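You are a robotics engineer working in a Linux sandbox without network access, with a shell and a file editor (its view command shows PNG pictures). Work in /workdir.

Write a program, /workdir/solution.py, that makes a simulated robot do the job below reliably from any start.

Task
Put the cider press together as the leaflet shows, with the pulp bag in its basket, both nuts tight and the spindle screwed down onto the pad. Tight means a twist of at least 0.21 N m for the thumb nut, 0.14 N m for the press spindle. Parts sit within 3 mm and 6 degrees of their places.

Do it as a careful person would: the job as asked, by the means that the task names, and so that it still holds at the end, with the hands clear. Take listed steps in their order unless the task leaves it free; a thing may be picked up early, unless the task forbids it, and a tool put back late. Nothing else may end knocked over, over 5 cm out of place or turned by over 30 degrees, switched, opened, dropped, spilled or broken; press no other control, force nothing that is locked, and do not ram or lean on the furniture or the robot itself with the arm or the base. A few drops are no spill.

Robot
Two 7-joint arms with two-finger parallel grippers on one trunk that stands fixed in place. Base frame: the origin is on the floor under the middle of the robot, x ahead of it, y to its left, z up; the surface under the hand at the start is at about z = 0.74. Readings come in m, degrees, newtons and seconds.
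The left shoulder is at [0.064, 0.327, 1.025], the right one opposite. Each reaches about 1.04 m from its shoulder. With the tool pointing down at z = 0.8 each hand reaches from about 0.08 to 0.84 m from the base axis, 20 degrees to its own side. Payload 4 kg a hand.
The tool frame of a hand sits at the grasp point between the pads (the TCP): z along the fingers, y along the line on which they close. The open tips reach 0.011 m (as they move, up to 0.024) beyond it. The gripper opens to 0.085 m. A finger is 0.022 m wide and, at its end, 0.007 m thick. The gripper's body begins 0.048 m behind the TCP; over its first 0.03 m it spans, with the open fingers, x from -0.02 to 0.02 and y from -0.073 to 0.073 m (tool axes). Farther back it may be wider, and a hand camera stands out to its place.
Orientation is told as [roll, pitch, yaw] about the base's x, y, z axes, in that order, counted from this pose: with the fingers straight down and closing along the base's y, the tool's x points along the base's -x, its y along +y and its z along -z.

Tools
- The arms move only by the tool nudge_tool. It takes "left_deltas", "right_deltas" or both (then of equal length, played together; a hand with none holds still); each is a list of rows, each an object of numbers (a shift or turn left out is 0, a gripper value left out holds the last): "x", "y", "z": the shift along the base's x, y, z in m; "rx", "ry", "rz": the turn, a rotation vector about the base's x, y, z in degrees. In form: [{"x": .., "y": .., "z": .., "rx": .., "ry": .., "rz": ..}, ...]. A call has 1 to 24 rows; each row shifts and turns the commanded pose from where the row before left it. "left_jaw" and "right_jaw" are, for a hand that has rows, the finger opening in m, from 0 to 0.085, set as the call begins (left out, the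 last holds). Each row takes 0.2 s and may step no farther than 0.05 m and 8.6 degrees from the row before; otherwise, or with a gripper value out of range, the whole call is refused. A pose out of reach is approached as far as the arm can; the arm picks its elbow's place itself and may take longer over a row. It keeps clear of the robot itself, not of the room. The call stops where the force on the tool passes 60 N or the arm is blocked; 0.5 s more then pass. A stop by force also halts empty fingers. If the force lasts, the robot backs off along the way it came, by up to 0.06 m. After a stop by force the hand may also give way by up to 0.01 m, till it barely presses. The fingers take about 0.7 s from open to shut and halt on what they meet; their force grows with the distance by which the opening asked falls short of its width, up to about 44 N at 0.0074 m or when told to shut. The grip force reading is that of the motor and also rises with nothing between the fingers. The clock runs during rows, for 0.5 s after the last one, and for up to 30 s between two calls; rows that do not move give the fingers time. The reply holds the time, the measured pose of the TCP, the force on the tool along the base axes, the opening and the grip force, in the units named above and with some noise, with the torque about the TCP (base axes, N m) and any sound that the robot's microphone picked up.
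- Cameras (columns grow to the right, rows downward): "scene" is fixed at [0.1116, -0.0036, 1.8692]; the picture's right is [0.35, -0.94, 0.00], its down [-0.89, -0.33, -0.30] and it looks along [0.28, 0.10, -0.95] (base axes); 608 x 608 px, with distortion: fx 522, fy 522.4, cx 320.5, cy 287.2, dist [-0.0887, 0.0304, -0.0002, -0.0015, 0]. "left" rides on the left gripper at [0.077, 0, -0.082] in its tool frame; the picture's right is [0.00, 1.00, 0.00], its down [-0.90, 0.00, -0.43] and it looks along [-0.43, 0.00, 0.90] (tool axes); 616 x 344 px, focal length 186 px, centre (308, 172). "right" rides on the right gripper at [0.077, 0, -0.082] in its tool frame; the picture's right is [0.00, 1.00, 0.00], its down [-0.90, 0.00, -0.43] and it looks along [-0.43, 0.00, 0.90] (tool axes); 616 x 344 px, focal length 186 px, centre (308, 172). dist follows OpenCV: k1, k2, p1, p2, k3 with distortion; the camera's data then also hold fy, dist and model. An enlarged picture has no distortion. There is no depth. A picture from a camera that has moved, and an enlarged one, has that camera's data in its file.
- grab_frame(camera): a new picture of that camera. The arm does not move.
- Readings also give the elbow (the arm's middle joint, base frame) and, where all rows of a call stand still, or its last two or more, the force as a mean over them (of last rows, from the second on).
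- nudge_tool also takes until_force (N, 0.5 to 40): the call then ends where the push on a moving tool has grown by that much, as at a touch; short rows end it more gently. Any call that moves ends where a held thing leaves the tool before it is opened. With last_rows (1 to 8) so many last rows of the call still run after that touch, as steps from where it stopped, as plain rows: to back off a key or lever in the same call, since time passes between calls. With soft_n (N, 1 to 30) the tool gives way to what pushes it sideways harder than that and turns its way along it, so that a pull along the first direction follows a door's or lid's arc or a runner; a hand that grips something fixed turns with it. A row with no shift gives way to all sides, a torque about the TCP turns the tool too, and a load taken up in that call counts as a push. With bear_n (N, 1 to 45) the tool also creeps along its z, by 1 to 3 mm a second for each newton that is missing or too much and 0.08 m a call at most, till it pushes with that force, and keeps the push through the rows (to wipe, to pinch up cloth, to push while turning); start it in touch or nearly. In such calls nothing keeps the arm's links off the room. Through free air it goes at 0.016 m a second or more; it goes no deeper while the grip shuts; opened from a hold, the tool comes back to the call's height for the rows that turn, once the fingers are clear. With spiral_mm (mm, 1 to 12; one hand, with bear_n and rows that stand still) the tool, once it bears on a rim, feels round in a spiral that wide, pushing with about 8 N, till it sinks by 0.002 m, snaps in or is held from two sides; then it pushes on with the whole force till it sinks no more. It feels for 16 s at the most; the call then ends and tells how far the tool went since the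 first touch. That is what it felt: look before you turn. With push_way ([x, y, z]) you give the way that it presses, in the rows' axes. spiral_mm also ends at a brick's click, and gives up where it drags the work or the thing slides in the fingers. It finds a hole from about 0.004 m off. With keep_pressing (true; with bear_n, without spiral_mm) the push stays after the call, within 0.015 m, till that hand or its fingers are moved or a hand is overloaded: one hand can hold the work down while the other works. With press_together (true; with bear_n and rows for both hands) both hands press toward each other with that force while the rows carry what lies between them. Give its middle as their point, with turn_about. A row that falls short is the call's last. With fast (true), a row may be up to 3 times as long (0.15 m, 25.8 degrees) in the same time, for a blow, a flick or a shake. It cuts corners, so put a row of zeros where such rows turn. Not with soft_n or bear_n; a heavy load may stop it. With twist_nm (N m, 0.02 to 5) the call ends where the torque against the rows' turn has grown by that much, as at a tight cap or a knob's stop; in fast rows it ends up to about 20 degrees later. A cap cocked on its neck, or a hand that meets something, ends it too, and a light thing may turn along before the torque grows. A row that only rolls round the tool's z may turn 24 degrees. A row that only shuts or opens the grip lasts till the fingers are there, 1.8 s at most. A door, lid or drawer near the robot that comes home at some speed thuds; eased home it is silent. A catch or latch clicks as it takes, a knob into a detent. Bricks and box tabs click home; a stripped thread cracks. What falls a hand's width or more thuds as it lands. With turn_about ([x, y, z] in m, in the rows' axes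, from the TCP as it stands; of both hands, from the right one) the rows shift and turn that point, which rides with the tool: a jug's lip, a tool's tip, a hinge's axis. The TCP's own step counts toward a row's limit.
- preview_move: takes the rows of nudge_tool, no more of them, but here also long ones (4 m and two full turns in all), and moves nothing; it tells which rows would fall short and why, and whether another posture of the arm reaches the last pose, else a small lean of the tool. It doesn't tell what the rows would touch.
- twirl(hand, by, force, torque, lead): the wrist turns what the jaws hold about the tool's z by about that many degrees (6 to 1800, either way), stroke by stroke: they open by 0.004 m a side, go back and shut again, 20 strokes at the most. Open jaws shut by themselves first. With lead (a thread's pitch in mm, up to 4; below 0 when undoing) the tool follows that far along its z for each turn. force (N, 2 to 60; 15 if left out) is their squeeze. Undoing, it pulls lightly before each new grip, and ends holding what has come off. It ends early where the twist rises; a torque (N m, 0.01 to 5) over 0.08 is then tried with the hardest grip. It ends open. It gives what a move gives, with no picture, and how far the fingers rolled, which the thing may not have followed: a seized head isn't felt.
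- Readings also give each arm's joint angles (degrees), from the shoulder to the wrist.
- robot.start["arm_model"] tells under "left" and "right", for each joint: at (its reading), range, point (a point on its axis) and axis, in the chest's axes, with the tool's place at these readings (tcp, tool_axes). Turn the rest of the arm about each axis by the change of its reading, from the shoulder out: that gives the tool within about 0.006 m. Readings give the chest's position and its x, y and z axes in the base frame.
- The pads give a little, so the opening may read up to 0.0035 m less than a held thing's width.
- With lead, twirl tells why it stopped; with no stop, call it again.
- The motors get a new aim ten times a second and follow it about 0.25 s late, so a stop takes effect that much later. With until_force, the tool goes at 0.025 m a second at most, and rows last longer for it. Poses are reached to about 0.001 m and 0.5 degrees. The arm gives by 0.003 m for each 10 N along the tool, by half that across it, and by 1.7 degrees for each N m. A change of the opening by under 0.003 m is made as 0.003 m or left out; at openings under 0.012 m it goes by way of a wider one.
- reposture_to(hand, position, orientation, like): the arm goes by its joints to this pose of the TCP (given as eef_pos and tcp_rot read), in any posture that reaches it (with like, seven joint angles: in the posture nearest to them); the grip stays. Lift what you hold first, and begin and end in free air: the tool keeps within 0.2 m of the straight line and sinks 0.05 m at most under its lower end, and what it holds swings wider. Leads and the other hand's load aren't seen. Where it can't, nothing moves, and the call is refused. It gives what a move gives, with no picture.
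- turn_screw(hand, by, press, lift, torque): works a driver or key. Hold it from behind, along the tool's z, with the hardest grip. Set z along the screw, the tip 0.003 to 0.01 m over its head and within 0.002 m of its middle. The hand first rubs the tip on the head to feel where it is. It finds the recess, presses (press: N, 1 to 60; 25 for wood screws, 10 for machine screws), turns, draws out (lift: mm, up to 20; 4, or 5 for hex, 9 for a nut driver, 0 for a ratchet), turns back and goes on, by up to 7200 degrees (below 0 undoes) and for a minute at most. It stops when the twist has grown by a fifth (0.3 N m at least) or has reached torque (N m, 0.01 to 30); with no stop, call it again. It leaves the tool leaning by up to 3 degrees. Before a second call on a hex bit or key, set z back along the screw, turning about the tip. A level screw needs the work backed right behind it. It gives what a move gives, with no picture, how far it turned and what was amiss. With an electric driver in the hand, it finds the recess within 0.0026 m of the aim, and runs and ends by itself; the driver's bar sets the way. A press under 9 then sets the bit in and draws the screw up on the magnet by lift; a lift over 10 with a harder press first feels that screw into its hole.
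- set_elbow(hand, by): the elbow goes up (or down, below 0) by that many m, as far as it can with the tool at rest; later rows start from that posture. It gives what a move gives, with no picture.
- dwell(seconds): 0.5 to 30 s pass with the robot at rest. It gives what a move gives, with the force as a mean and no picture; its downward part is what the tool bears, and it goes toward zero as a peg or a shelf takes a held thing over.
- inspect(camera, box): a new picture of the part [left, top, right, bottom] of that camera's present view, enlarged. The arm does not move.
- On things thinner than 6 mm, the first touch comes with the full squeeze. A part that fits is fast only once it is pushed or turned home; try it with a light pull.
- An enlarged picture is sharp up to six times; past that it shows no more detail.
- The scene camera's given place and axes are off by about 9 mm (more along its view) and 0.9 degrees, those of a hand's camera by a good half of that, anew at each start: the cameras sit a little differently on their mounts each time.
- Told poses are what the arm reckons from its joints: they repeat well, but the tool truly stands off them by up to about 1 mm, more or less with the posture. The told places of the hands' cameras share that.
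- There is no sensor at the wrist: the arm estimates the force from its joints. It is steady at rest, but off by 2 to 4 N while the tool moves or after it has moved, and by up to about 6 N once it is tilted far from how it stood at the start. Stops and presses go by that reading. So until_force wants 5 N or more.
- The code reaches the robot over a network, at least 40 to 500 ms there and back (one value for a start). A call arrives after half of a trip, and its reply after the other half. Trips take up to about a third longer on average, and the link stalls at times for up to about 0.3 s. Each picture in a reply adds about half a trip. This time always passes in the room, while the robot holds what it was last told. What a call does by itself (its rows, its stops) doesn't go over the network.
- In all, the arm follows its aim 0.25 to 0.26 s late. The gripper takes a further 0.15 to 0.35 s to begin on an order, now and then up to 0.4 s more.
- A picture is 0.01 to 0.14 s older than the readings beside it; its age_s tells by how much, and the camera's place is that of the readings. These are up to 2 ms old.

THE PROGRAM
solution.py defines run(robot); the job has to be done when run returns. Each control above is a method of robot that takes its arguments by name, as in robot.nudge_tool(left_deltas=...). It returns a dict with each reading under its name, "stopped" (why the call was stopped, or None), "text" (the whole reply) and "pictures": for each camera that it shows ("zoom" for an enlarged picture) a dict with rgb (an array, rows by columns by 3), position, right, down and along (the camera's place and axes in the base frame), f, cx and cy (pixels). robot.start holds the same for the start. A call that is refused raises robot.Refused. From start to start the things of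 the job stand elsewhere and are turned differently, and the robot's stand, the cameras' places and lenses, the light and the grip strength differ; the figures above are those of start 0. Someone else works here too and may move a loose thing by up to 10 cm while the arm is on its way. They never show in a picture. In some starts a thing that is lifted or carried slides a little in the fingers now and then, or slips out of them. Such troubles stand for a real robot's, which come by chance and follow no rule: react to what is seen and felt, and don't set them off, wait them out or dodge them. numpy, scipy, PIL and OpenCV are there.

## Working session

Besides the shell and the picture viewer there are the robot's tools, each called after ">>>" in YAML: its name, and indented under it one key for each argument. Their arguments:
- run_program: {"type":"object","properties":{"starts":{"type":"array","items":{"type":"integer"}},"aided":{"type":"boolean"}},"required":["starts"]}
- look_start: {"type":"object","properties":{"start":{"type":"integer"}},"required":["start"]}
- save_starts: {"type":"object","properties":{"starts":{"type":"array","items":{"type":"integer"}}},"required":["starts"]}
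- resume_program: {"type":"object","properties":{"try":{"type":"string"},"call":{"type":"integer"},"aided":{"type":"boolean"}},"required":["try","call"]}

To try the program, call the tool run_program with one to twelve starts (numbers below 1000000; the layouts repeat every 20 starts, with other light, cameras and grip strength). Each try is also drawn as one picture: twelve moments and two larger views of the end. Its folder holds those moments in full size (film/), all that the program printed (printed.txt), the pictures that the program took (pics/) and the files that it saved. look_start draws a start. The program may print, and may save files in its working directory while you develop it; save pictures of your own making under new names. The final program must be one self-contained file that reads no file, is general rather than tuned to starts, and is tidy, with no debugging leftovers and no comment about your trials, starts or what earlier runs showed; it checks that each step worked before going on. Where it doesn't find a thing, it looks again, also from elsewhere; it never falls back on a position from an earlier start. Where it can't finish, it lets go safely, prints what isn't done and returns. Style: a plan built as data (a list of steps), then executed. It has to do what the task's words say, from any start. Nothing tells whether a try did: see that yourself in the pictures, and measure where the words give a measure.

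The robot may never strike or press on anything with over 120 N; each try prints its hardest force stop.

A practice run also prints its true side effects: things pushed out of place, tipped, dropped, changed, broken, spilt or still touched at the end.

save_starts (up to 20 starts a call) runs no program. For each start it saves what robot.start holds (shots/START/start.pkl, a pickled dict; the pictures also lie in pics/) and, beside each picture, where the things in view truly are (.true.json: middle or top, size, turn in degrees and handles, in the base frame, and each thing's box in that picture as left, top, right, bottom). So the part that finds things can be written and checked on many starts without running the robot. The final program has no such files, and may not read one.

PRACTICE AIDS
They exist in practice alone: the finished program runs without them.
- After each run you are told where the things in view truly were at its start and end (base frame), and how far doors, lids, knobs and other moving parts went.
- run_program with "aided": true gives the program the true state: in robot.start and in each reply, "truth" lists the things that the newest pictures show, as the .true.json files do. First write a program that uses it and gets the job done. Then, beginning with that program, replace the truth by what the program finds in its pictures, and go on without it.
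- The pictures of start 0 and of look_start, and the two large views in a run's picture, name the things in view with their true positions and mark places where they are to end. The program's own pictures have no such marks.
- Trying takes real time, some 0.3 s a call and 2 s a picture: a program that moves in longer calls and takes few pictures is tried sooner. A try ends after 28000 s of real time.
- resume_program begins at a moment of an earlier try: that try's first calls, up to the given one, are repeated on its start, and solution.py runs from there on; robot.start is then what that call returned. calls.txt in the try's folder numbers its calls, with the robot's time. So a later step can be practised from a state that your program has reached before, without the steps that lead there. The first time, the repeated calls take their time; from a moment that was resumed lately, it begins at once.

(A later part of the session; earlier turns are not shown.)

```bash
cd /workdir && ls && wc -l src/* dbg.py && cat src/a_geom.py src/b_parts.py
```

```text
L
S
body.py
build.py
calib_sift.py
dbg.py
dev.py
ed.py
explib.py
explib2.py
mont.py
pics
py
runs
shots
show.py
solution.py
src
start0
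tmp
  146 src/a_geom.py
  217 src/b_parts.py
  225 src/c_view.py
  235 src/d_find.py
  275 src/e_arm.py
  525 src/f_work.py
   41 src/g_plan.py
   10 src/z_main.py
  116 dbg.py
 1790 total
import contextlib
import copy
import dataclasses
import functools
import itertools
import math
import re

import cv2
import numpy as np
from scipy.ndimage import maximum_filter1d
from scipy.spatial.transform import Rotation

# ---------------------------------------------------------------- geometry

TABLE = 0.74
UP = np.array([0.0, 0.0, 1.0])
TOOL_DOWN = np.diag([-1.0, 1.0, -1.0])


def turn(vector):
    """Rotation matrix of a rotation vector in degrees."""
    return Rotation.from_rotvec(np.asarray(vector, float), degrees=True).as_matrix()


def rotvec(matrix):
    return Rotation.from_matrix(matrix).as_rotvec(degrees=True)


def wrap(angle, period=360.0):
    return (angle + period / 2) % period - period / 2


def unit(vector):
    return vector / np.linalg.norm(vector, axis=-1, keepdims=True).clip(1e-12)


def frame(position=(0, 0, 0), rotation=None, yaw=0.0):
    """A pose as a 4 x 4 matrix."""
    pose = np.eye(4)
    pose[:3, :3] = turn([0, 0, yaw]) @ (np.eye(3) if rotation is None else rotation)
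    pose[:3, 3] = position
    return pose


def inverse(pose):
    return frame(-pose[:3, :3].T @ pose[:3, 3], pose[:3, :3].T)


def apply(pose, points):
    return np.asarray(points, float) @ pose[:3, :3].T + pose[:3, 3]


def shifted(pose, shift):
    return frame(pose[:3, 3] + shift, pose[:3, :3])


def raised(pose, height):
    return shifted(pose, UP * height)


def at_height(pose, z):
    return raised(pose, z - pose[2, 3])


def yaw_of(pose):
    """Heading of the pose's y axis, counted from the base's y."""
    return math.degrees(math.atan2(-pose[0, 1], pose[1, 1]))


def lean_of(pose):
    """Angle between the pose's z axis and the vertical line."""
    return math.degrees(math.acos(min(1.0, abs(pose[2, 2]))))


def apart(a, b):
    """Level distance between two poses."""
    return float(np.linalg.norm(a[:2, 3] - b[:2, 3]))


def lathe(profile, sides=32, at=(0, 0), flats=False):
    """Faces of a turned shape; the profile (radius, z in mm) runs anticlockwise."""
    angles = np.arange(sides + 1) * 2 * math.pi / sides
    grow = 1 / math.cos(math.pi / sides) if flats else 1.0
    rings = [np.c_[at[0] + grow * r * np.cos(angles), at[1] + grow * r * np.sin(angles),
                   np.full(sides + 1, z)] / 1000 for r, z in profile]
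    return [np.array([a[k], a[k + 1], b[k + 1], b[k]])
            for a, b in zip(rings, rings[1:]) for k in range(sides)]


def rod(radius, low, high, sides=20, at=(0, 0)):
    return lathe([(0, low), (radius, low), (radius, high), (0, high)], sides, at)


def prism(outline, low, high):
    """Faces of an upright prism on a convex anticlockwise outline (mm)."""
    bottom, top = (np.c_[np.array(outline, float), np.full(len(outline), z)] / 1000 for z in (low, high))
    walls = [np.array([bottom[k - 1], bottom[k], top[k], top[k - 1]]) for k in range(len(outline))]
    return walls + [top, bottom[::-1]]


def box(x, y, z):
    return prism([(x[0], y[0]), (x[1], y[0]), (x[1], y[1]), (x[0], y[1])], *z)


def moved(faces, pose):
    return [apply(pose, face) for face in faces]


class Shape:
    """A mesh: its triangles hide things, its creases and outlines are matched to pictures."""

    def __init__(self, faces, blank=(), lines=(), behind_fingers=True):
        self.behind_fingers = behind_fingers
        edges, triangles = {}, []
        for face, traced in [(f, True) for f in faces] + [(f, False) for f in blank]:
            normal = np.cross(face - face[0], np.roll(face, -1, 0) - face[0]).sum(0)
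            if np.linalg.norm(normal) < 1e-10:
                continue
            triangles += [face[[0, k, k + 1]] for k in range(1, len(face) - 1)]
            keys = [tuple(np.rint(p * 1e5).astype(int)) for p in face]
            for a, b in zip(keys, keys[1:] + keys[:1]):
                if traced and a != b:
                    edges.setdefault((min(a, b), max(a, b)), []).append(unit(normal))
        self.triangles = np.array(triangles)
        ends = [np.array(key) / 1e5 for key in edges] + [np.array(line) for line, _ in lines]
        normals = [(n[0], n[-1]) for n in edges.values()] + [(n, n) for _, n in lines]
        self.ends = np.array(ends).reshape(-1, 2, 3)
        self.normals = np.array(normals, float).reshape(-1, 2, 3)
        self.crease = (self.normals[:, 0] * self.normals[:, 1]).sum(1) < 0.8
        self.crease |= np.array([len(n) == 1 for n in edges.values()] + [True] * len(lines), bool)
        points = self.triangles.reshape(-1, 3)
        self.low, self.high = points.min(0), points.max(0)

    def dots(self, spacing):
        """Points all over the surface."""
        count = math.ceil(np.linalg.norm(self.triangles - np.roll(self.triangles, 1, 1), axis=2).max() / spacing)
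        shares = np.array([(a, b, count - a - b) for a in range(count + 1) for b in range(count + 1 - a)]) / count
        points = np.einsum("sk,tki->sti", shares, self.triangles).reshape(-1, 3)
        points = np.concatenate([self.triangles.reshape(-1, 3), points])
        return points[np.unique(np.floor(points / spacing), axis=0, return_index=True)[1]]

    def corners(self):
        return np.array([[x, y, z] for x in (self.low[0], self.high[0])
                         for y in (self.low[1], self.high[1]) for z in (self.low[2], self.high[2])])

# ---------------------------------------------------------------- the parts (mm, z from the underside)

def loop(points, normal=UP):
    """Lines drawn round a flat outline."""
    points = np.asarray(points, float) / 1000
    return [((points[k - 1], points[k]), normal) for k in range(len(points))]


def circle(radius, z, at=(0, 0), sides=24):
    angles = np.arange(sides) * 2 * math.pi / sides
    return loop(np.c_[at[0] + radius * np.cos(angles), at[1] + radius * np.sin(angles), np.full(sides, z)])


def rectangle(x, y, z):
    return loop([(x[0], y[0], z), (x[1], y[0], z), (x[1], y[1], z), (x[0], y[1], z)])


def base_shape(floor=36, rim=50, boss=42, post=118.3, shoulder=157, arm=29, outer=92, inner=88, flat=43.2):
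    wall = [f for f in lathe([(outer - 3, floor), (outer, rim), (inner, rim), (inner - 4, floor)], 24)]
    wall = [f for f in wall if not (f[:, 1].mean() < 0 and abs(f[:, 0].mean()) < 0.015)]
    faces = lathe([(flat + 1.3, boss - 3), (flat, boss), (0, boss)], 8, flats=True)
    lines = []
    blank = wall + rod(outer - 3, floor - 6, floor, 24) + box((-15, 15), (-114, -85), (floor - 4, rim - 0.5))
    for radius in (outer, inner):
        lines += [line for line in circle(radius, rim) if line[0][0][1] + line[0][1][1] > -0.172]
    for side in (-1, 1):
        at = (side * post, 0)
        faces += lathe([(7, arm), (7, shoulder), (4, shoulder), (4, 181), (3, 182), (0, 182)], 16, at)
        blank += box(sorted((side * 85, side * 134)), (-15, 15), (arm - 8, arm))
        corners = [(side * 96, -15, arm), (side * 134, -15, arm), (side * 134, 15, arm), (side * 96, 15, arm)]
        lines += loop(corners)[1:] + loop([(side * 14.5, -92, rim), (side * 14.5, -114, rim)])[1:]
    return Shape(faces, blank, lines)


def ring_shape():
    lines = []
    for k in range(8):
        place = frame(yaw=22.5 + 45 * k)
        lines += [(apply(place, line), n) for line, n in rectangle((48, 60), (-18, 18), 24)]
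    return Shape(lathe([(45.5, 0), (62.5, 0), (62.5, 24), (45.5, 24), (45.5, 0)], 8, flats=True), lines=lines)


def hoop_shape(lip=49.6, outer=62.5, top=21, under=18, skirt=65.5, waist=6):
    seen = lathe([(skirt, 0), (outer, waist), (outer, top), (lip, top), (lip, under)], 8, flats=True)
    return Shape(seen, lathe([(lip, under), (59.5, under), (59.5, waist), (skirt, 0)], 8, flats=True))


def stave_shape(bevel=0.85, run=1.3):
    body = [(16.5 - bevel, 4.5 - bevel, 0), (16.5, 4.5, run), (16.5, 4.5, 92 - run), (16.5 - bevel, 4.5 - bevel, 92)]
    rings = [np.array([(-x, -y, z), (x, -y, z), (x, y, z), (-x, y, z)]) / 1000 for x, y, z in body]
    walls = [np.array([a[k - 1], a[k], b[k], b[k - 1]]) for a, b in zip(rings, rings[1:]) for k in range(4)]
    return Shape(walls + [rings[-1], rings[0][::-1]])


def bag_shape(body=40.3, shoulder=60, neck=7, top=63, crown=10.8):
    return Shape(lathe([(body - 3, 0), (body, 8), (body, shoulder - 6), (body - 7, shoulder + 3)], 24)
                 + lathe([(neck, top + 8), (crown, 88), (0, 88)], 16),
                 lathe([(body - 7, shoulder + 3), (neck, top), (neck, top + 8)], 24))


def beam_shape(waist=30, end=12, hole=118.3, bush=13, bore=6.3):
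    half = [(waist, -17), (134, -end), (134, end), (waist, 17)]
    lines = circle(bush, 16) + circle(bore, 16) + circle(4.7, 16, (hole, 0)) + circle(4.7, 16, (-hole, 0))
    return Shape(prism(half + [(-x, -y) for x, y in half], 0, 16), lines=lines)


def spindle_shape(shaft=5.8, neck=64, top=85, head=12.3, bar=75, thick=4, half=40):
    across = frame([0, 0, bar / 1000], turn([0, 90, 0]))
    return Shape(lathe([(0, 0), (shaft - 1, 0), (shaft, 1), (shaft, neck), (head, neck), (head, top - 1),
                        (head - 1, top), (0, top)], 20) + moved(rod(thick, -half, half, 14), across))


def rack_shape(top=27, half=135.5, near=-47, far=92, hole=72):
    return Shape(box((-half, half), (near, far), (0, top)), lines=rectangle((-6.6, 6.6), (hole - 6.6, hole + 6.6), top))


def pad_shape():
    return Shape(lathe([(0, 0), (16, 0), (16, 6.7), (22, 6.7), (22, 15.6), (0, 15.6)]), lines=circle(7.4, 15.6))


def plate_shape():
    return Shape(lathe([(16.8, 0), (45.5, 0), (46.5, 1), (46.5, 12), (25.2, 12), (25.2, 30.2), (16.8, 30.2), (16.8, 0)]))


def nut_shape():
    return Shape(lathe([(4.4, 4.2), (14.7, 4.2), (14.7, 14), (4.4, 14), (4.4, 4.2)], 24), rod(8, 0, 4.2, 12))


def leaflet_shape():
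    slope = frame(rotation=turn([0, -60, 0]))
    rules = [((8, y, 0), (272, y, 0)) for y in range(-200, 201, 100)]
    rules += [((x, -200, 0), (x, 200, 0)) for x in range(96, 273, 88)]
    lines = [line for line, _ in rectangle((0, 320), (-210, 210), 0)[1:]] + list(np.array(rules) / 1000)
    strips = [face for x in range(0, 320, 10) for face in box((x, x + 10), (-210, 210), (-1, 0))[4:5]]
    return Shape([], moved(strips, slope), [(apply(slope, line), slope[:3, 2]) for line in lines])


def apple_shape(extra=0):
    return Shape(lathe([(0, 0), (25, 3), (39, 22), (41, 42), (35, 63 + extra), (18, 76 + extra), (0, 80 + extra)], 16))


def studs_shape(places, low, top):
    return Shape([face for at in places for face in lathe([(4, low), (4, top - 1), (3, top), (0, top)], 16, at)])


def reach_of_tips(opening):
    """How far the finger tips stand beyond the TCP at this opening."""
    return math.sqrt(0.0575 ** 2 - (opening / 2 - 0.0055) ** 2) - 0.0332


def pads_shape(opening, half=11, thick=7.2, short=1.5, length=37.5, inner=0):
    gap, tip = 500 * opening + inner, 1000 * reach_of_tips(opening)
    return Shape([face for y in ((gap, gap + thick), (-gap - thick, -gap))
                  for face in box((-half, half), y, (tip - length, tip - short))], behind_fingers=False)


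@functools.lru_cache(None)
def fingers(opening):
    """The gripper in its own frame, a little larger than it is."""
    gap, tip = 500 * opening, 1000 * reach_of_tips(opening)
    faces = box((-22, 22), (-40, 40), (-120, -48))
    for side in (-1, 1):
        for x, y, z in (((-12, 12), (gap - 0.7, gap + 8.5), (tip - 39, tip)),
                        ((-9, 9), (gap + 6, gap + 16), (tip - 45, tip - 4)),
                        ((-21, 21), (gap, gap + 22), (tip - 60, tip - 36)),
                        ((-21, 21), (gap, 75), (-80, tip - 52))):
            faces += box(x, sorted((side * y[0], side * y[1])), z)
    return Shape([], faces)


@functools.lru_cache(None)
def hand_dots(opening):
    """Points on the fingers' ends, and on the rest of the hand with its camera and wrist."""
    gap, tip = 500 * opening, 1000 * reach_of_tips(opening)
    ends, rest = [], box((-21, 21), (-42, 42), (-78, -48)) + rod(46, -300, -78, 12) + box((40, 112), (-24, 24), (-125, -68))
    for side in (-1, 1):
        for faces, x, y, z in ((ends, 11, (gap, gap + 7.5), (tip - 38, tip)),
                               (ends, 8, (gap + 7, gap + 13), (tip - 38, tip - 9)),
                               (rest, 20, (gap, gap + 22), (tip - 55, tip - 38)),
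                               (rest, 20, (gap, gap + 32), (tip - 70, tip - 47)),
                               (rest, 20, (gap, 62 + gap / 4), (-95, tip - 70))):
            faces += box((-x, x), sorted((side * y[0], side * y[1])), z)
    return Shape([], ends).dots(0.004), Shape([], rest).dots(0.012)


@dataclasses.dataclass
class Grip:
    """A way to take a thing between the fingers (mm, in the thing's frame)."""
    point: tuple
    across: tuple                       # the line on which the fingers close
    width: float
    opening: float                      # on the way to it and from it
    depth: float                        # how far the fingers reach down past the point
    pitches: tuple = (0, 8, -8, 16, -16, 24, -24)


@dataclasses.dataclass(eq=False)
class Kind:
    """A sort of thing: what it looks like, how it may lie on the table and how it is taken."""
    name: str
    shape: Shape
    period: float                       # the turn after which it looks the same; 0 if it is round
    cues: tuple                         # weights of paint and of edges in the search for it
    paint: tuple = None                 # hue, its spread and the saturation; None for dark grey
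    painted: Shape = None               # the portion that has the paint, if it is not the whole
    grips: tuple = ()
    rests: tuple = (np.eye(4),)         # upright first, then the ways in which it may lie
    lying_grips: tuple = ()
    play: tuple = (1.5, 0.3, 2, 0, 0, 0)    # how it may shift (mm) and turn (degrees) between the fingers
    sought: Shape = None                # the portion by which it is sought, if it is not the whole

    def dots(self):
        return self.shape.dots(0.012)

    def turns(self):
        """The turns about its axis that leave it the same."""
        return [frame(yaw=yaw) for yaw in np.arange(0, 360, self.period or 15)]


X_AXIS, Y_AXIS, Z_AXIS = np.eye(3)
GREEN = (148, 42, 0.26)
LOOSE = (1, 0.5, 2, 1, 2, 0.5)
FLAT = turn([0, 0, 22.5]) @ X_AXIS      # the direction of an octagon's first flat
TILTS = (45, -45, 52, -52, 38, -38, 58, -58)
POCKETS = Shape([face for k in range(8) for face in moved(box((49, 59), (-17, 17), (0, 24)), frame(yaw=22.5 + 45 * k))])

BASE = Kind("press base", base_shape(), 360, (0.75, 0.75), GREEN)
RACK = Kind("rack", rack_shape(), 360, (0.7, 0.7), (10, 15, 0.35))
LEAFLET = Kind("leaflet", leaflet_shape(), 360, (0, 1.7), sought=Shape(box((0, 5), (-210, 210), (0, 4))))
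APPLE = Kind("apple", apple_shape(50), 0, (1.5, 0), (28, 30, 0.5), sought=apple_shape())
RING = Kind("pocket ring", ring_shape(), 45, (2, 1), None, POCKETS,
            [Grip(54 * FLAT + 24 * UP, FLAT, 17, 32, 15.5)], play=LOOSE)
STAVE = Kind("stave", stave_shape(), 180, (0.8, 0.8), (38, 12, 0.35), None,
             [Grip((0, 0, 92), Y_AXIS, 9, 22, 28)],
             (np.eye(4), frame([0, 0.046, 0.0045], turn([90, 0, 0]))),
             [Grip((0, 0, 70), X_AXIS, 33, 48, 10, TILTS), Grip((0, 0, 46), X_AXIS, 33, 48, 10)], (0, 0.3, 2, 0, 0, 0))
HOOP = Kind("top hoop", hoop_shape(), 45, (0, 2), None, None,
            [Grip(56 * FLAT + 21 * UP, FLAT, 13, 28, 11)], play=LOOSE)
BAG = Kind("pulp bag", bag_shape(), 0, (1, 1), (39, 12, 0.16), None,
           [Grip((0, 0, 88), Y_AXIS, 20, 38, 20)])
PLATE = Kind("pressing plate", plate_shape(), 0, (0.67, 0.67), (28, 9, 0.33), None,
             [Grip((0, 0, 30), Y_AXIS, 50, 62, 15.5)])
PAD = Kind("pressure pad", pad_shape(), 0, (0.62, 0.62), GREEN, None,
           [Grip((0, 0, 16), Y_AXIS, 44, 58, 7.5)])
BEAM = Kind("cross beam", beam_shape(), 180, (0.67, 0.67), GREEN, None,
            [Grip((0, 0, 16), Y_AXIS, 34, 50, 14)], play=LOOSE)
NUT = Kind("thumb nut", nut_shape(), 0, (0.52, 0.52), (50, 12, 0.6), None,
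           [Grip((0, 0, 14), Y_AXIS, 28.6, 44, 12)])
SPINDLE = Kind("spindle", spindle_shape(), 180, (1, 1), GREEN, Shape(rod(12.3, 64, 85)),
               [Grip((0, 0, 85), turn([0, 0, 29]) @ Y_AXIS, 24.6, 42, 17)],
               (np.eye(4), frame([0, 0.074, 0.0056], turn([84.1, 0, 0]))),
               [Grip((0, 0, 32), X_AXIS, 11.6, 24, 10, TILTS)]
               + [Grip((0, 0, z), X_AXIS, 11.6, 22, 10) for z in (48, 30, 14)]
               + [Grip((x, 0, 75), Z_AXIS, 8, 20, 10) for x in (28, -28)], (1, 0.5, 2, 1, 2, 3))

RACK_SLOTS = [frame([x, y, 0.006]) for y in (-0.0225, 0.0225) for x in (-0.099, -0.033, 0.033, 0.099)]
```

```bash
cd /workdir && cat src/c_view.py src/d_find.py
```

```text
# ---------------------------------------------------------------- pictures

MOUNT = frame([0.077, 0, -0.081], unit(np.array([[0, 1, 0], [-0.9026, 0, -0.4304], [-0.4304, 0, 0.9026]])).T)
FOCAL, FULL_VIEW = 185.5, np.array([616, 344])


class View:
    """A picture of a hand camera; `mount` is that camera's shared correction."""

    def __init__(self, picture, mount, opening, load=()):
        self.rgb = picture["rgb"]
        self.f, self.centre = picture["f"], np.array([picture["cx"], picture["cy"]]) - 0.5
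        axes = np.array([picture["right"], picture["down"], picture["along"]]).T
        self.told = frame(picture["position"], Rotation.from_matrix(axes).as_matrix())
        self.tool = self.told @ inverse(MOUNT)
        self.mount, self.opening = mount, opening
        self.hand = [(fingers(round(opening, 3)), self.tool)] + [(shape, self.tool @ hold) for shape, hold in load]
        self.size = np.array(self.rgb.shape[1::-1])
        light = np.log(cv2.GaussianBlur(self.rgb.astype(np.float32), (0, 0), 0.9) + 14)
        grey = light.mean(2, keepdims=True)
        channels = np.concatenate([grey, 1.6 * (light - grey)], 2)
        self.channels = channels - np.median(channels[grey[..., 0] >= np.median(grey)], 0)
        self.slopes = [[cv2.Sobel(channels, cv2.CV_32F, dx, 1 - dx, ksize=3, scale=1 / 8) for dx in (1, 0)]]
        self.grain = float(np.median(np.linalg.norm(self.slopes[0][0][::3, ::3], axis=2)))

    @property
    def pose(self):
        return self.told @ self.mount

    def shared_with(self, other):
        """This view with only the edges that another has too: those of what rides with the hand."""
        view = copy.copy(self)
        view.slopes = self.slopes + other.slopes
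        return view

    def free(self, solids, z):
        """A mask of the pixels at which neither the hand nor these solids hide a level."""
        mask = np.ones(self.rgb.shape[:2], np.uint8)
        triangles = np.concatenate([apply(pose, shape.triangles) for shape, pose in [*self.hand, *solids]])
        pixels, depth = self.project(triangles[triangles[..., 2].min(1) > z])
        for corners in pixels[(depth > 0.005).all(1)]:
            cv2.fillConvexPoly(mask, np.rint(corners).astype(np.int32), 0)
        return mask

    def project(self, points):
        """Pixels and depths of points."""
        local = apply(inverse(self.pose), points)
        depth = local[..., 2]
        return local[..., :2] / depth.clip(1e-3)[..., None] * self.f + self.centre, depth

    def on_level(self, pixels, z):
        """Where the rays of pixels meet a level plane."""
        pixels = np.asarray(pixels, float)
        rays = np.concatenate([(pixels - self.centre) / self.f, np.ones_like(pixels[..., :1])], -1)
        rays = rays @ self.pose[:3, :3].T
        return self.pose[:3, 3] + rays * ((z - self.pose[2, 3]) / rays[..., 2].clip(None, -1e-3))[..., None]

    def inside(self, pixels, margin=3):
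        return ((pixels >= margin) & (pixels <= self.size - 1 - margin)).all(-1)

    def contrast(self, pixels, normals, steps):
        """Strength of the picture's edges across the normals, at steps (px) along them."""
        tangents = normals[:, ::-1] * [1, -1]
        rows = [np.float32((pixels + side * tangents)[:, None] + normals[:, None] * steps[None, :, None])
                for side in (-1.5, 0, 1.5)]
        totals = [sum(cv2.remap(slopes[axis], where, None, cv2.INTER_LINEAR) * normals[:, None, None, axis]
                      for where in rows for axis in (0, 1)) for slopes in self.slopes]
        return np.linalg.norm(totals, axis=3).min(0) / 3

    def hidden(self, points, triangles):
        """Which points lie behind one of the triangles."""
        camera = self.pose[:3, 3]
        a, b, c = (triangles[:, k] - camera for k in range(3))
        volume = (np.cross(a, b) * c).sum(1)
        pixels, depth = self.project(triangles)
        off = ((pixels < 0).all(1) | (pixels > self.size).all(1)).any(1) & (depth > 0).all(1)
        keep = (volume < -1e-13) & ~off & (depth > 0).any(1)
        a, b, c, volume = a[keep], b[keep], c[keep], volume[keep, None]
        rays = (points - camera).astype(np.float32)
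        u, v, w = (rays @ (np.cross(p, q) / volume).T.astype(np.float32) for p, q in ((b, c), (c, a), (a, b)))
        beyond = 1 + 0.0008 / np.linalg.norm(rays, axis=1, keepdims=True)
        return ((u >= 0) & (v >= 0) & (w >= 0) & (u + v + w > beyond)).any(1)

    def outline(self, shape, pose, blockers=(), most=500):
        """Points on the shape's edges that this picture shows, and their directions (shape's frame)."""
        camera = apply(inverse(pose), self.pose[:3, 3])
        facing = np.einsum("eki,ei->ek", shape.normals, camera - shape.ends.mean(1)) > 0
        ends = shape.ends[(shape.crease & facing.any(1)) | (facing[:, 0] != facing[:, 1])]
        pixels, depth = self.project(apply(pose, ends))
        lengths = np.linalg.norm(np.diff(pixels.clip(-200, self.size + 200), axis=1)[:, 0], axis=1)
        lengths *= (depth > 0.02).all(1)
        if lengths.sum() < 10:
            return np.zeros((0, 3)), np.zeros((0, 3))
        total = np.cumsum(lengths)
        marks = np.arange(1.0, total[-1], max(2.0, total[-1] / (2 * most)))
        index = np.searchsorted(total, marks)
        along = ends[index, 1] - ends[index, 0]
        points = ends[index, 1] - along * ((total[index] - marks) / lengths[index])[:, None]
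        seen = self.inside(self.project(apply(pose, points))[0])
        points, along = points[seen], along[seen]
        solids = [(shape, pose), *blockers]
        if shape.behind_fingers:
            solids += [(s, p) for s, p in self.hand if s is not shape]
        seen = ~self.hidden(apply(pose, points), np.concatenate([apply(p, s.triangles) for s, p in solids]))
        return points[seen], unit(along[seen])


class Trace:
    """The edges that a picture has across a shape's outline."""

    def __init__(self, view, outline, pose, axes, reach):
        points, along = apply(pose, outline[0]), outline[1] @ pose[:3, :3].T
        camera = view.pose
        self.pixels, depth = view.project(points)
        normals = unit(view.project(points + 1e-4 * along)[0] - self.pixels)[:, ::-1] * [1, -1]
        local = apply(inverse(camera), points)
        pull = np.c_[normals, -(normals * local[:, :2]).sum(1) / depth] * (view.f / depth)[:, None]
        world = pull @ camera[:3, :3].T
        self.by_pose = np.c_[world @ axes[:3, :3] / 1000, np.radians(np.cross(points - axes[:3, 3], world) @ axes[:3, :3])]
        self.by_mount = -np.c_[pull / 1000, np.radians(np.cross(local, pull))]
        self.steps = np.arange(-reach - 1, reach + 2.0)
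        strength = view.contrast(self.pixels, normals, self.steps)
        left, middle, right = strength[:, :-2], strength[:, 1:-1], strength[:, 2:]
        floor = 0.008 + 2.5 * view.grain
        self.peaks = ((middle > left) & (middle >= right)) * middle ** 2 / (middle ** 2 + floor ** 2)
        self.places = self.steps[1:-1] + (0.5 * (right - left) / (2 * middle - left - right).clip(1e-9)).clip(-0.5, 0.5)

    def nearest(self, width):
        """Offset of the likeliest edge at each point, and how well it matches."""
        match = self.peaks * np.exp(-0.5 * (self.places / width) ** 2)
        rows, best = np.arange(len(match)), match.argmax(1)
        return self.places[rows, best], match[rows, best]

    def votes(self, moves, width):
        """How well the edges match after each of these small moves."""
        span = self.peaks.shape[1]
        offsets = np.arange(span) - span // 2
        spread = np.zeros_like(self.peaks)
        for shift in range(-math.ceil(2 * width), math.ceil(2 * width) + 1):
            gap = np.roll(self.places, shift, 1) - offsets
            spread = np.maximum(spread, np.roll(self.peaks, shift, 1) * np.exp(-0.5 * (gap / width) ** 2))
        index = np.rint(self.by_pose @ moves.T).astype(int).clip(-(span // 2), span // 2) + span // 2
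        return np.take_along_axis(spread, index, 1).sum(0)


def nudged(pose, axes, move):
    """The pose after a shift (mm) along these axes and a turn (degrees) about them."""
    return axes @ frame(move[:3] / 1000, turn(move[3:])) @ inverse(axes) @ pose


def sweep(shape, pose, views, span, axes=None, blockers=()):
    """The pose within the span (mm, degrees) whose outline lies on most edges."""
    span = np.array(span, float)
    axes = frame(pose[:3, 3]) if axes is None else axes
    for _ in range(2):
        outlines = [(v, v.outline(shape, pose, blockers, 250)) for v in views]
        outlines = [(v, o) for v, o in outlines if len(o[0])]
        if not outlines:
            break
        rates = np.abs(np.concatenate([Trace(v, o, pose, axes, 1).by_pose for v, o in outlines]))
        rates = np.percentile(rates, 85, axis=0)
        width = 1.5
        while np.prod(2 * np.ceil(span * rates / width) + 1) > 6000:
            width *= 1.15
        counts = np.ceil(span * rates / width).astype(int)
        grids = [np.linspace(-s, s, 2 * n + 1) if n else [0.0] for s, n in zip(span, counts)]
        moves = np.stack(np.meshgrid(*grids), -1).reshape(-1, 6)
        reach = math.ceil(np.linalg.norm(span * rates) + 2 * width)
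        votes = sum(Trace(v, o, pose, axes, reach).votes(moves, 0.8 * width) for v, o in outlines)
        pose = nudged(pose, axes, moves[votes.argmax()])
        span = np.minimum(span, np.maximum(0.3 * span, 2 * span / counts.clip(1)))
    return pose


def fit(shape, pose, views, doubt, axes=None, blockers=(), pad_views=(), widths=(4, 3, 2, 1.5, 1.2, 1.2)):
    """Lay a shape's outline on the pictures' edges; gives its pose and the share of the outline that matches.

    doubt holds how far each shift (mm) and turn (degrees) is expected to be off. With pictures of the
    finger pads the views' common mount is corrected as well.
    """
    doubt = np.r_[doubt, np.array([3, 3, 3, 0.5, 0.5, 0.5]) * bool(pad_views)]
    axes = frame(pose[:3, 3]) if axes is None else axes
    pads = [(v, v.outline(pads_shape(v.opening), v.tool)) for v in pad_views]
    gone, share = np.zeros(12), 0.0
    for count, width in enumerate(widths):
        if count % 3 == 0:
            outlines = [(v, v.outline(shape, pose, blockers)) for v in views]
        traces = [Trace(v, o, pose, axes, math.ceil(3 * width)) for v, o in outlines if len(o[0])]
        if sum(len(t.pixels) for t in traces) < 12:
            return pose, 0.0
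        for view, outline in pads:
            traces.append(Trace(view, outline, view.tool, axes, math.ceil(3 * width)))
            traces[-1].by_pose *= 0
        offsets, matches = np.concatenate([t.nearest(width) for t in traces], 1)
        rates = np.concatenate([np.c_[t.by_pose, t.by_mount] for t in traces]) * doubt
        weighted = rates.T * (matches / (4 * width ** 2))
        step = np.linalg.solve(weighted @ rates + np.eye(12), weighted @ offsets - gone)
        gone += step
        pose, share = nudged(pose, axes, (step * doubt)[:6]), float(matches.mean())
        if pad_views:
            views[0].mount[:] = views[0].mount @ nudged(np.eye(4), np.eye(4), (step * doubt)[6:])
    return pose, share


def mount_by_pads(view):
    """Shift the camera's mount so that the finger pads are seen where they are."""
    shape = pads_shape(view.opening)
    for span in (15, 4):
        axes = frame(apply(view.tool, [0, 0, 0]), view.pose[:3, :3])
        seen = sweep(shape, view.tool, [view], (span, span, 1.3 * span, 0, 0, 0), axes)
        view.mount[:3, 3] -= (seen[:3, 3] - view.tool[:3, 3]) @ view.told[:3, :3]


def mount_by_turns(views, poses):
    """Turn the camera's mount about the TCP so that a thing's poses, as seen from several sides, agree; gives that pose."""
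    rates, places = [], []
    for view, pose in zip(views, poses):
        ray = pose[:3, 3] + 0.05 * UP - view.pose[:3, 3]
        moves = np.radians(np.cross(view.tool[:3, :3].T[:2], pose[:3, 3] + 0.05 * UP - view.tool[:3, 3]))
        rates.append(np.c_[np.eye(2), -(moves - np.outer(moves[:, 2] / ray[2], ray))[:, :2].T])
        places.append(pose[:2, 3])
    rates = np.concatenate([*rates, np.eye(4)[2:] * 0.0005])
    x, y, *tilt = np.linalg.lstsq(rates, np.concatenate([*places, [0, 0]]), rcond=None)[0]
    views[0].mount[:] = inverse(MOUNT) @ frame(rotation=turn([*tilt, 0])) @ MOUNT @ views[0].mount
    return frame([x, y, TABLE], poses[0][:3, :3])
# ---------------------------------------------------------------- finding things

class Grid:
    """A plan of a piece of the table; rows run along x, columns along y."""

    def __init__(self, low, high, cell):
        self.low, self.cell = np.array(low, float), cell
        self.size = tuple(np.rint((np.array(high) - self.low) / cell).astype(int) + 1)

    @classmethod
    def about(cls, pose, radius):
        return cls(pose[:2, 3] - radius, pose[:2, 3] + radius, 0.003)

    def points(self, z):
        x, y = np.indices(self.size) * self.cell + self.low[:, None, None]
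        return np.stack([x, y, np.full(self.size, z)], -1)

    def relief(self, solids):
        """The greatest height of these posed shapes over each cell; 0 where there is none."""
        heights = np.zeros(self.size, np.float32)
        triangles = np.concatenate([apply(pose, shape.triangles) for shape, pose in solids])
        corners = np.rint((triangles[..., :2] - self.low)[..., ::-1] / self.cell * 16).astype(np.int32)
        tops = triangles[..., 2].max(1)
        for k in np.argsort(tops):
            cv2.fillConvexPoly(heights, corners[k], float(tops[k]), shift=4)
        return heights

    def read(self, plan, points):
        index = np.rint((points[..., :2] - self.low) / self.cell).astype(int).clip(0, np.array(self.size) - 1)
        return plan[index[..., 0], index[..., 1]]


def grown(plan, cells):
    return cv2.dilate(plan, cv2.getStructuringElement(cv2.MORPH_ELLIPSE, (2 * cells + 1,) * 2))


def likeness(channels, paint):
    """How much each pixel looks like this paint."""
    grey, red, green, blue = np.moveaxis(channels, -1, 0)
    a, b = (red - (green + blue) / 2) / 1.6, 0.866 * (green - blue) / 1.6
    saturation = np.hypot(a, b)
    if paint is None:
        return np.exp(-(saturation / 0.3) ** 2) * (-grey / 1.5).clip(0, 1)
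    hue, spread, least = paint
    return np.exp(-(wrap(np.degrees(np.arctan2(b, a)) - hue) / spread) ** 4) * (2 * saturation / least - 1).clip(0, 1)


def grain_of(plan, floor):
    """The direction of the edges in a plan, as two layers that are near 0 where there are none."""
    dx, dy = (cv2.Sobel(plan, cv2.CV_32F, d, 1 - d, scale=1 / 8).reshape(*plan.shape[:2], -1) for d in (1, 0))
    strength = (dx ** 2 + dy ** 2).sum(2) + floor ** 2
    return np.stack([(dx ** 2 - dy ** 2).sum(2) / strength, (2 * dx * dy).sum(2) / strength], -1)


def plan_of(views, grid, z, paint, solids):
    """Paint and edges of what the views show on a level, averaged over the views."""
    points = grid.points(z)
    total, count = np.zeros((*grid.size, 3), np.float32), np.zeros(grid.size, np.float32)
    for view in views:
        pixels, depth = view.project(points)
        seen = view.inside(pixels, 4) & (depth > 0.02)
        seen &= cv2.remap(view.free(solids, z), pixels.astype(np.float32), None, cv2.INTER_NEAREST) > 0
        plan = cv2.remap(view.channels, pixels.astype(np.float32), None, cv2.INTER_LINEAR)
        weight = seen * (view.pose[2, 3] - z) ** 2 / ((points - view.pose[:3, 3]) ** 2).sum(2)
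        total += np.dstack([likeness(plan, paint), grain_of(plan, 0.1)]) * weight[..., None]
        count += weight
    return total / count.clip(0.05)[..., None]


@functools.lru_cache(None)
def stencils(kind, rest, cell):
    """The level on which a kind is sought, and for each turn its pose and the stencil of its paint and edges."""
    mark = kind.sought or kind.shape
    radius = np.linalg.norm(apply(kind.rests[rest], mark.triangles)[..., :2], axis=2).max()
    half = (math.ceil(radius / cell) + 5) * cell
    fine = Grid((-half - cell / 3,) * 2, (half + cell / 3,) * 2, cell / 3)
    period = 360 if rest else kind.period
    yaws = np.linspace(0, period, math.ceil(math.radians(period) * radius / 0.012) or 1, endpoint=False)
    found, level = [], 0.0
    for yaw in yaws[np.abs(wrap(yaws)) < 40] if kind is LEAFLET else yaws:
        pose = frame(yaw=yaw) @ kind.rests[rest]
        heights = fine.relief([(mark, pose)])
        level = float(np.median(heights[heights > 0]))
        inside, steps = (cv2.resize(np.float32(layer), None, fx=1 / 3, fy=1 / 3, interpolation=cv2.INTER_AREA)
                         for layer in (fine.relief([(kind.painted or mark, pose)]) > 0,
                                       (heights > 0) + ((heights - level) / 0.01).clip(0, 1)))
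        around = grown(inside, 4) - grown(inside, 1)
        edges = grain_of(steps, 0.25)
        sharp = edges - 0.7 * cv2.GaussianBlur(edges, (0, 0), 2)
        found.append((pose, np.dstack([inside / inside.sum() - around / around.sum(), sharp / (sharp * edges).sum()])))
    return TABLE + level, found


def guesses(kind, views, grid, solids, most):
    """The poses on the table at which the views look most like this kind, best first."""
    found = []
    taken = grown(grid.relief(solids), 1) > TABLE + 0.002 if solids else np.zeros(grid.size, bool)
    if kind is LEAFLET:
        taken |= grid.points(0)[..., 0] < 0.55
    for rest in range(len(kind.rests)):
        level, turns = stencils(kind, rest, grid.cell)
        plan = plan_of(views, grid, level, kind.paint, solids) * ~taken[..., None]
        scores = np.array([cv2.filter2D(plan[..., k], -1, stencil[..., k], borderType=cv2.BORDER_CONSTANT)
                           for _, stencil in turns for k in range(3)]).reshape(len(turns), 3, *grid.size)
        scores = np.tensordot(np.float32(kind.cues)[[0, 1, 1]], scores, (0, 1))
        best = scores.max(0) * ~taken
        for _ in range(most):
            cell = np.unravel_index(best.argmax(), grid.size)
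            place = np.r_[grid.low + np.array(cell) * grid.cell, TABLE]
            found.append((float(best[cell]), frame(place) @ turns[scores[:, cell[0], cell[1]].argmax()][0]))
            cv2.circle(best, (int(cell[1]), int(cell[0])), round((0.07 if kind in (LEAFLET, APPLE) else 0.025) / grid.cell), 0, -1)
    return sorted(found, key=lambda guess: -guess[0])


def upright(pose):
    return pose[2, 2] > 0.9


def middle_of(kind, pose):
    return apply(pose, kind.shape.corners().mean(0) * UP)


def lying(kind, pose):
    """The pose in which a thing lies flat on the table, with the place and heading of a given pose."""
    rest = frame(yaw=math.degrees(math.atan2(pose[0, 2], -pose[1, 2]))) @ kind.rests[-1]
    return shifted(rest, (middle_of(kind, pose) - middle_of(kind, rest)) * [1, 1, 0] + UP * TABLE)


def refine(kind, pose, views, blockers, span=8):
    """Correct a resting thing's pose; gives it and the share of its outline that matches."""
    spin = {0: 0, 45: 1}.get(kind.period, 0.5)
    axes = frame(middle_of(kind, pose))
    pose = sweep(kind.shape, pose, views, (span, 40 if kind is LEAFLET else span, 0, 0, 0, span * spin), axes, blockers)
    if upright(pose):
        return fit(kind.shape, pose, views, (3, 3, 0, 0, 0, 4 * spin), axes, blockers)
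    widths, rest = (4, 3, 3, 2, 2, 1.5, 1.2, 1.2), lying(kind, pose)
    axes = frame(middle_of(kind, rest), yaw=yaw_of(rest @ inverse(kind.rests[-1])))
    flat = fit(kind.shape, rest, views, (3, 3, 0, 0, 2 * kind.play[5], 4), axes, blockers, widths=widths)
    propped = fit(kind.shape, pose, views, (2, 2, 2, 3, 8, 3), axes, blockers, widths=widths)
    return propped if propped[1] > 1.2 * flat[1] else flat


@dataclasses.dataclass(eq=False)
class Thing:
    kind: Kind
    pose: np.ndarray
    on: "Thing" = None                  # what it stands in or on, if not the table
    held: bool = False
    arm: "Arm" = None                   # the arm that set it down last
    place: "Place" = None               # the place in the press that it has got


class Room:
    """Heights of what the hands must stay above, with three widths of margin."""
    grid = Grid((0, -0.85), (1.1, 0.85), 0.002)

    def __init__(self, solids, fence):
        self.tight = np.full(self.grid.size, TABLE + 0.19, np.float32)
        if solids:
            self.tight = self.grid.relief(solids).clip(TABLE)
        self.tight[:, round((fence - self.grid.low[1]) / self.grid.cell):] = TABLE + 0.3
        self.near = grown(self.tight, 2)
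        self.wide = cv2.dilate(self.tight, np.ones((19, 19)))
        self.vast = cv2.dilate(self.tight, np.ones((61, 61)))

    def gap(self, plan, pose, points):
        """The least height over a plan of these points, carried to a pose."""
        points = apply(pose, points)
        return float((points[:, 2] - self.grid.read(plan, points)).min())

    def least_height(self, pose, points):
        """The height of a pose at which these points are well clear."""
        return pose[2, 3] + 0.012 - self.gap(self.wide, pose, points)


class Scene:
    """What is known of the things on the table."""
    area = Grid((0.15, -0.7), (0.95, 0.75), 0.003)

    def __init__(self):
        self.things, self.rooms, self.surveyed = [], {}, False
        self.fence = 0.64               # the hands go no farther to the left, where there is a wall

    def of(self, kind):
        return [thing for thing in self.things if thing.kind is kind]

    def solids(self, *but):
        return [(t.kind.shape, t.pose) for t in self.things if not t.held and t not in but]

    def room(self, *but):
        solids = self.solids(*but) if self.surveyed else []
        key = b"".join(pose.round(3).tobytes() for _, pose in solids)
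        if key not in self.rooms:
            self.rooms = dict(list(self.rooms.items())[-3:]) | {key: Room(solids, self.fence)}
        return self.rooms[key]

    def move(self, thing, pose):
        """Put a thing elsewhere, with all that it carries."""
        for other in self.things:
            if other.on is thing:
                self.move(other, pose @ inverse(thing.pose) @ other.pose)
        thing.pose = pose

    def supports(self, thing):
        """What a thing stands on, from the table upward, and last the thing itself."""
        return [*self.supports(thing.on), thing] if thing else []

    def carried_by(self, thing):
        return [t for other in self.things if other.on is thing for t in (other, *self.carried_by(other))]

    def search(self, kind, views, grid=area, but=(), expected=None):
        """The likeliest pose of a thing of this kind, or None."""
        blockers = self.solids(*but)
        found = [] if expected is None else [(1.0, expected)]
        found += [g for g in guesses(kind, views, grid, blockers, 8 if kind is LEAFLET else 3) if g[0] > 0.45]
        if kind is APPLE:
            return found[0][1] if found else None
        best, merit = None, 0.12
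        for score, pose in found:
            pose, share = refine(kind, pose, views, blockers)
            if score * share ** 2 > merit:
                best, merit = pose, score * share ** 2
        return best

    def add(self, kind, views):
        """Look for one more thing of this kind."""
        pose = self.search(kind, views)
        if pose is None:
            return False
        thing = Thing(kind, pose)
        self.things.append(thing)
        self.fence = max(self.fence, pose[1, 3] + 0.12 * bool(kind.grips))
        if kind is RACK:
            self.things += [Thing(STAVE, pose @ slot, thing) for slot in RACK_SLOTS]
        return True
```

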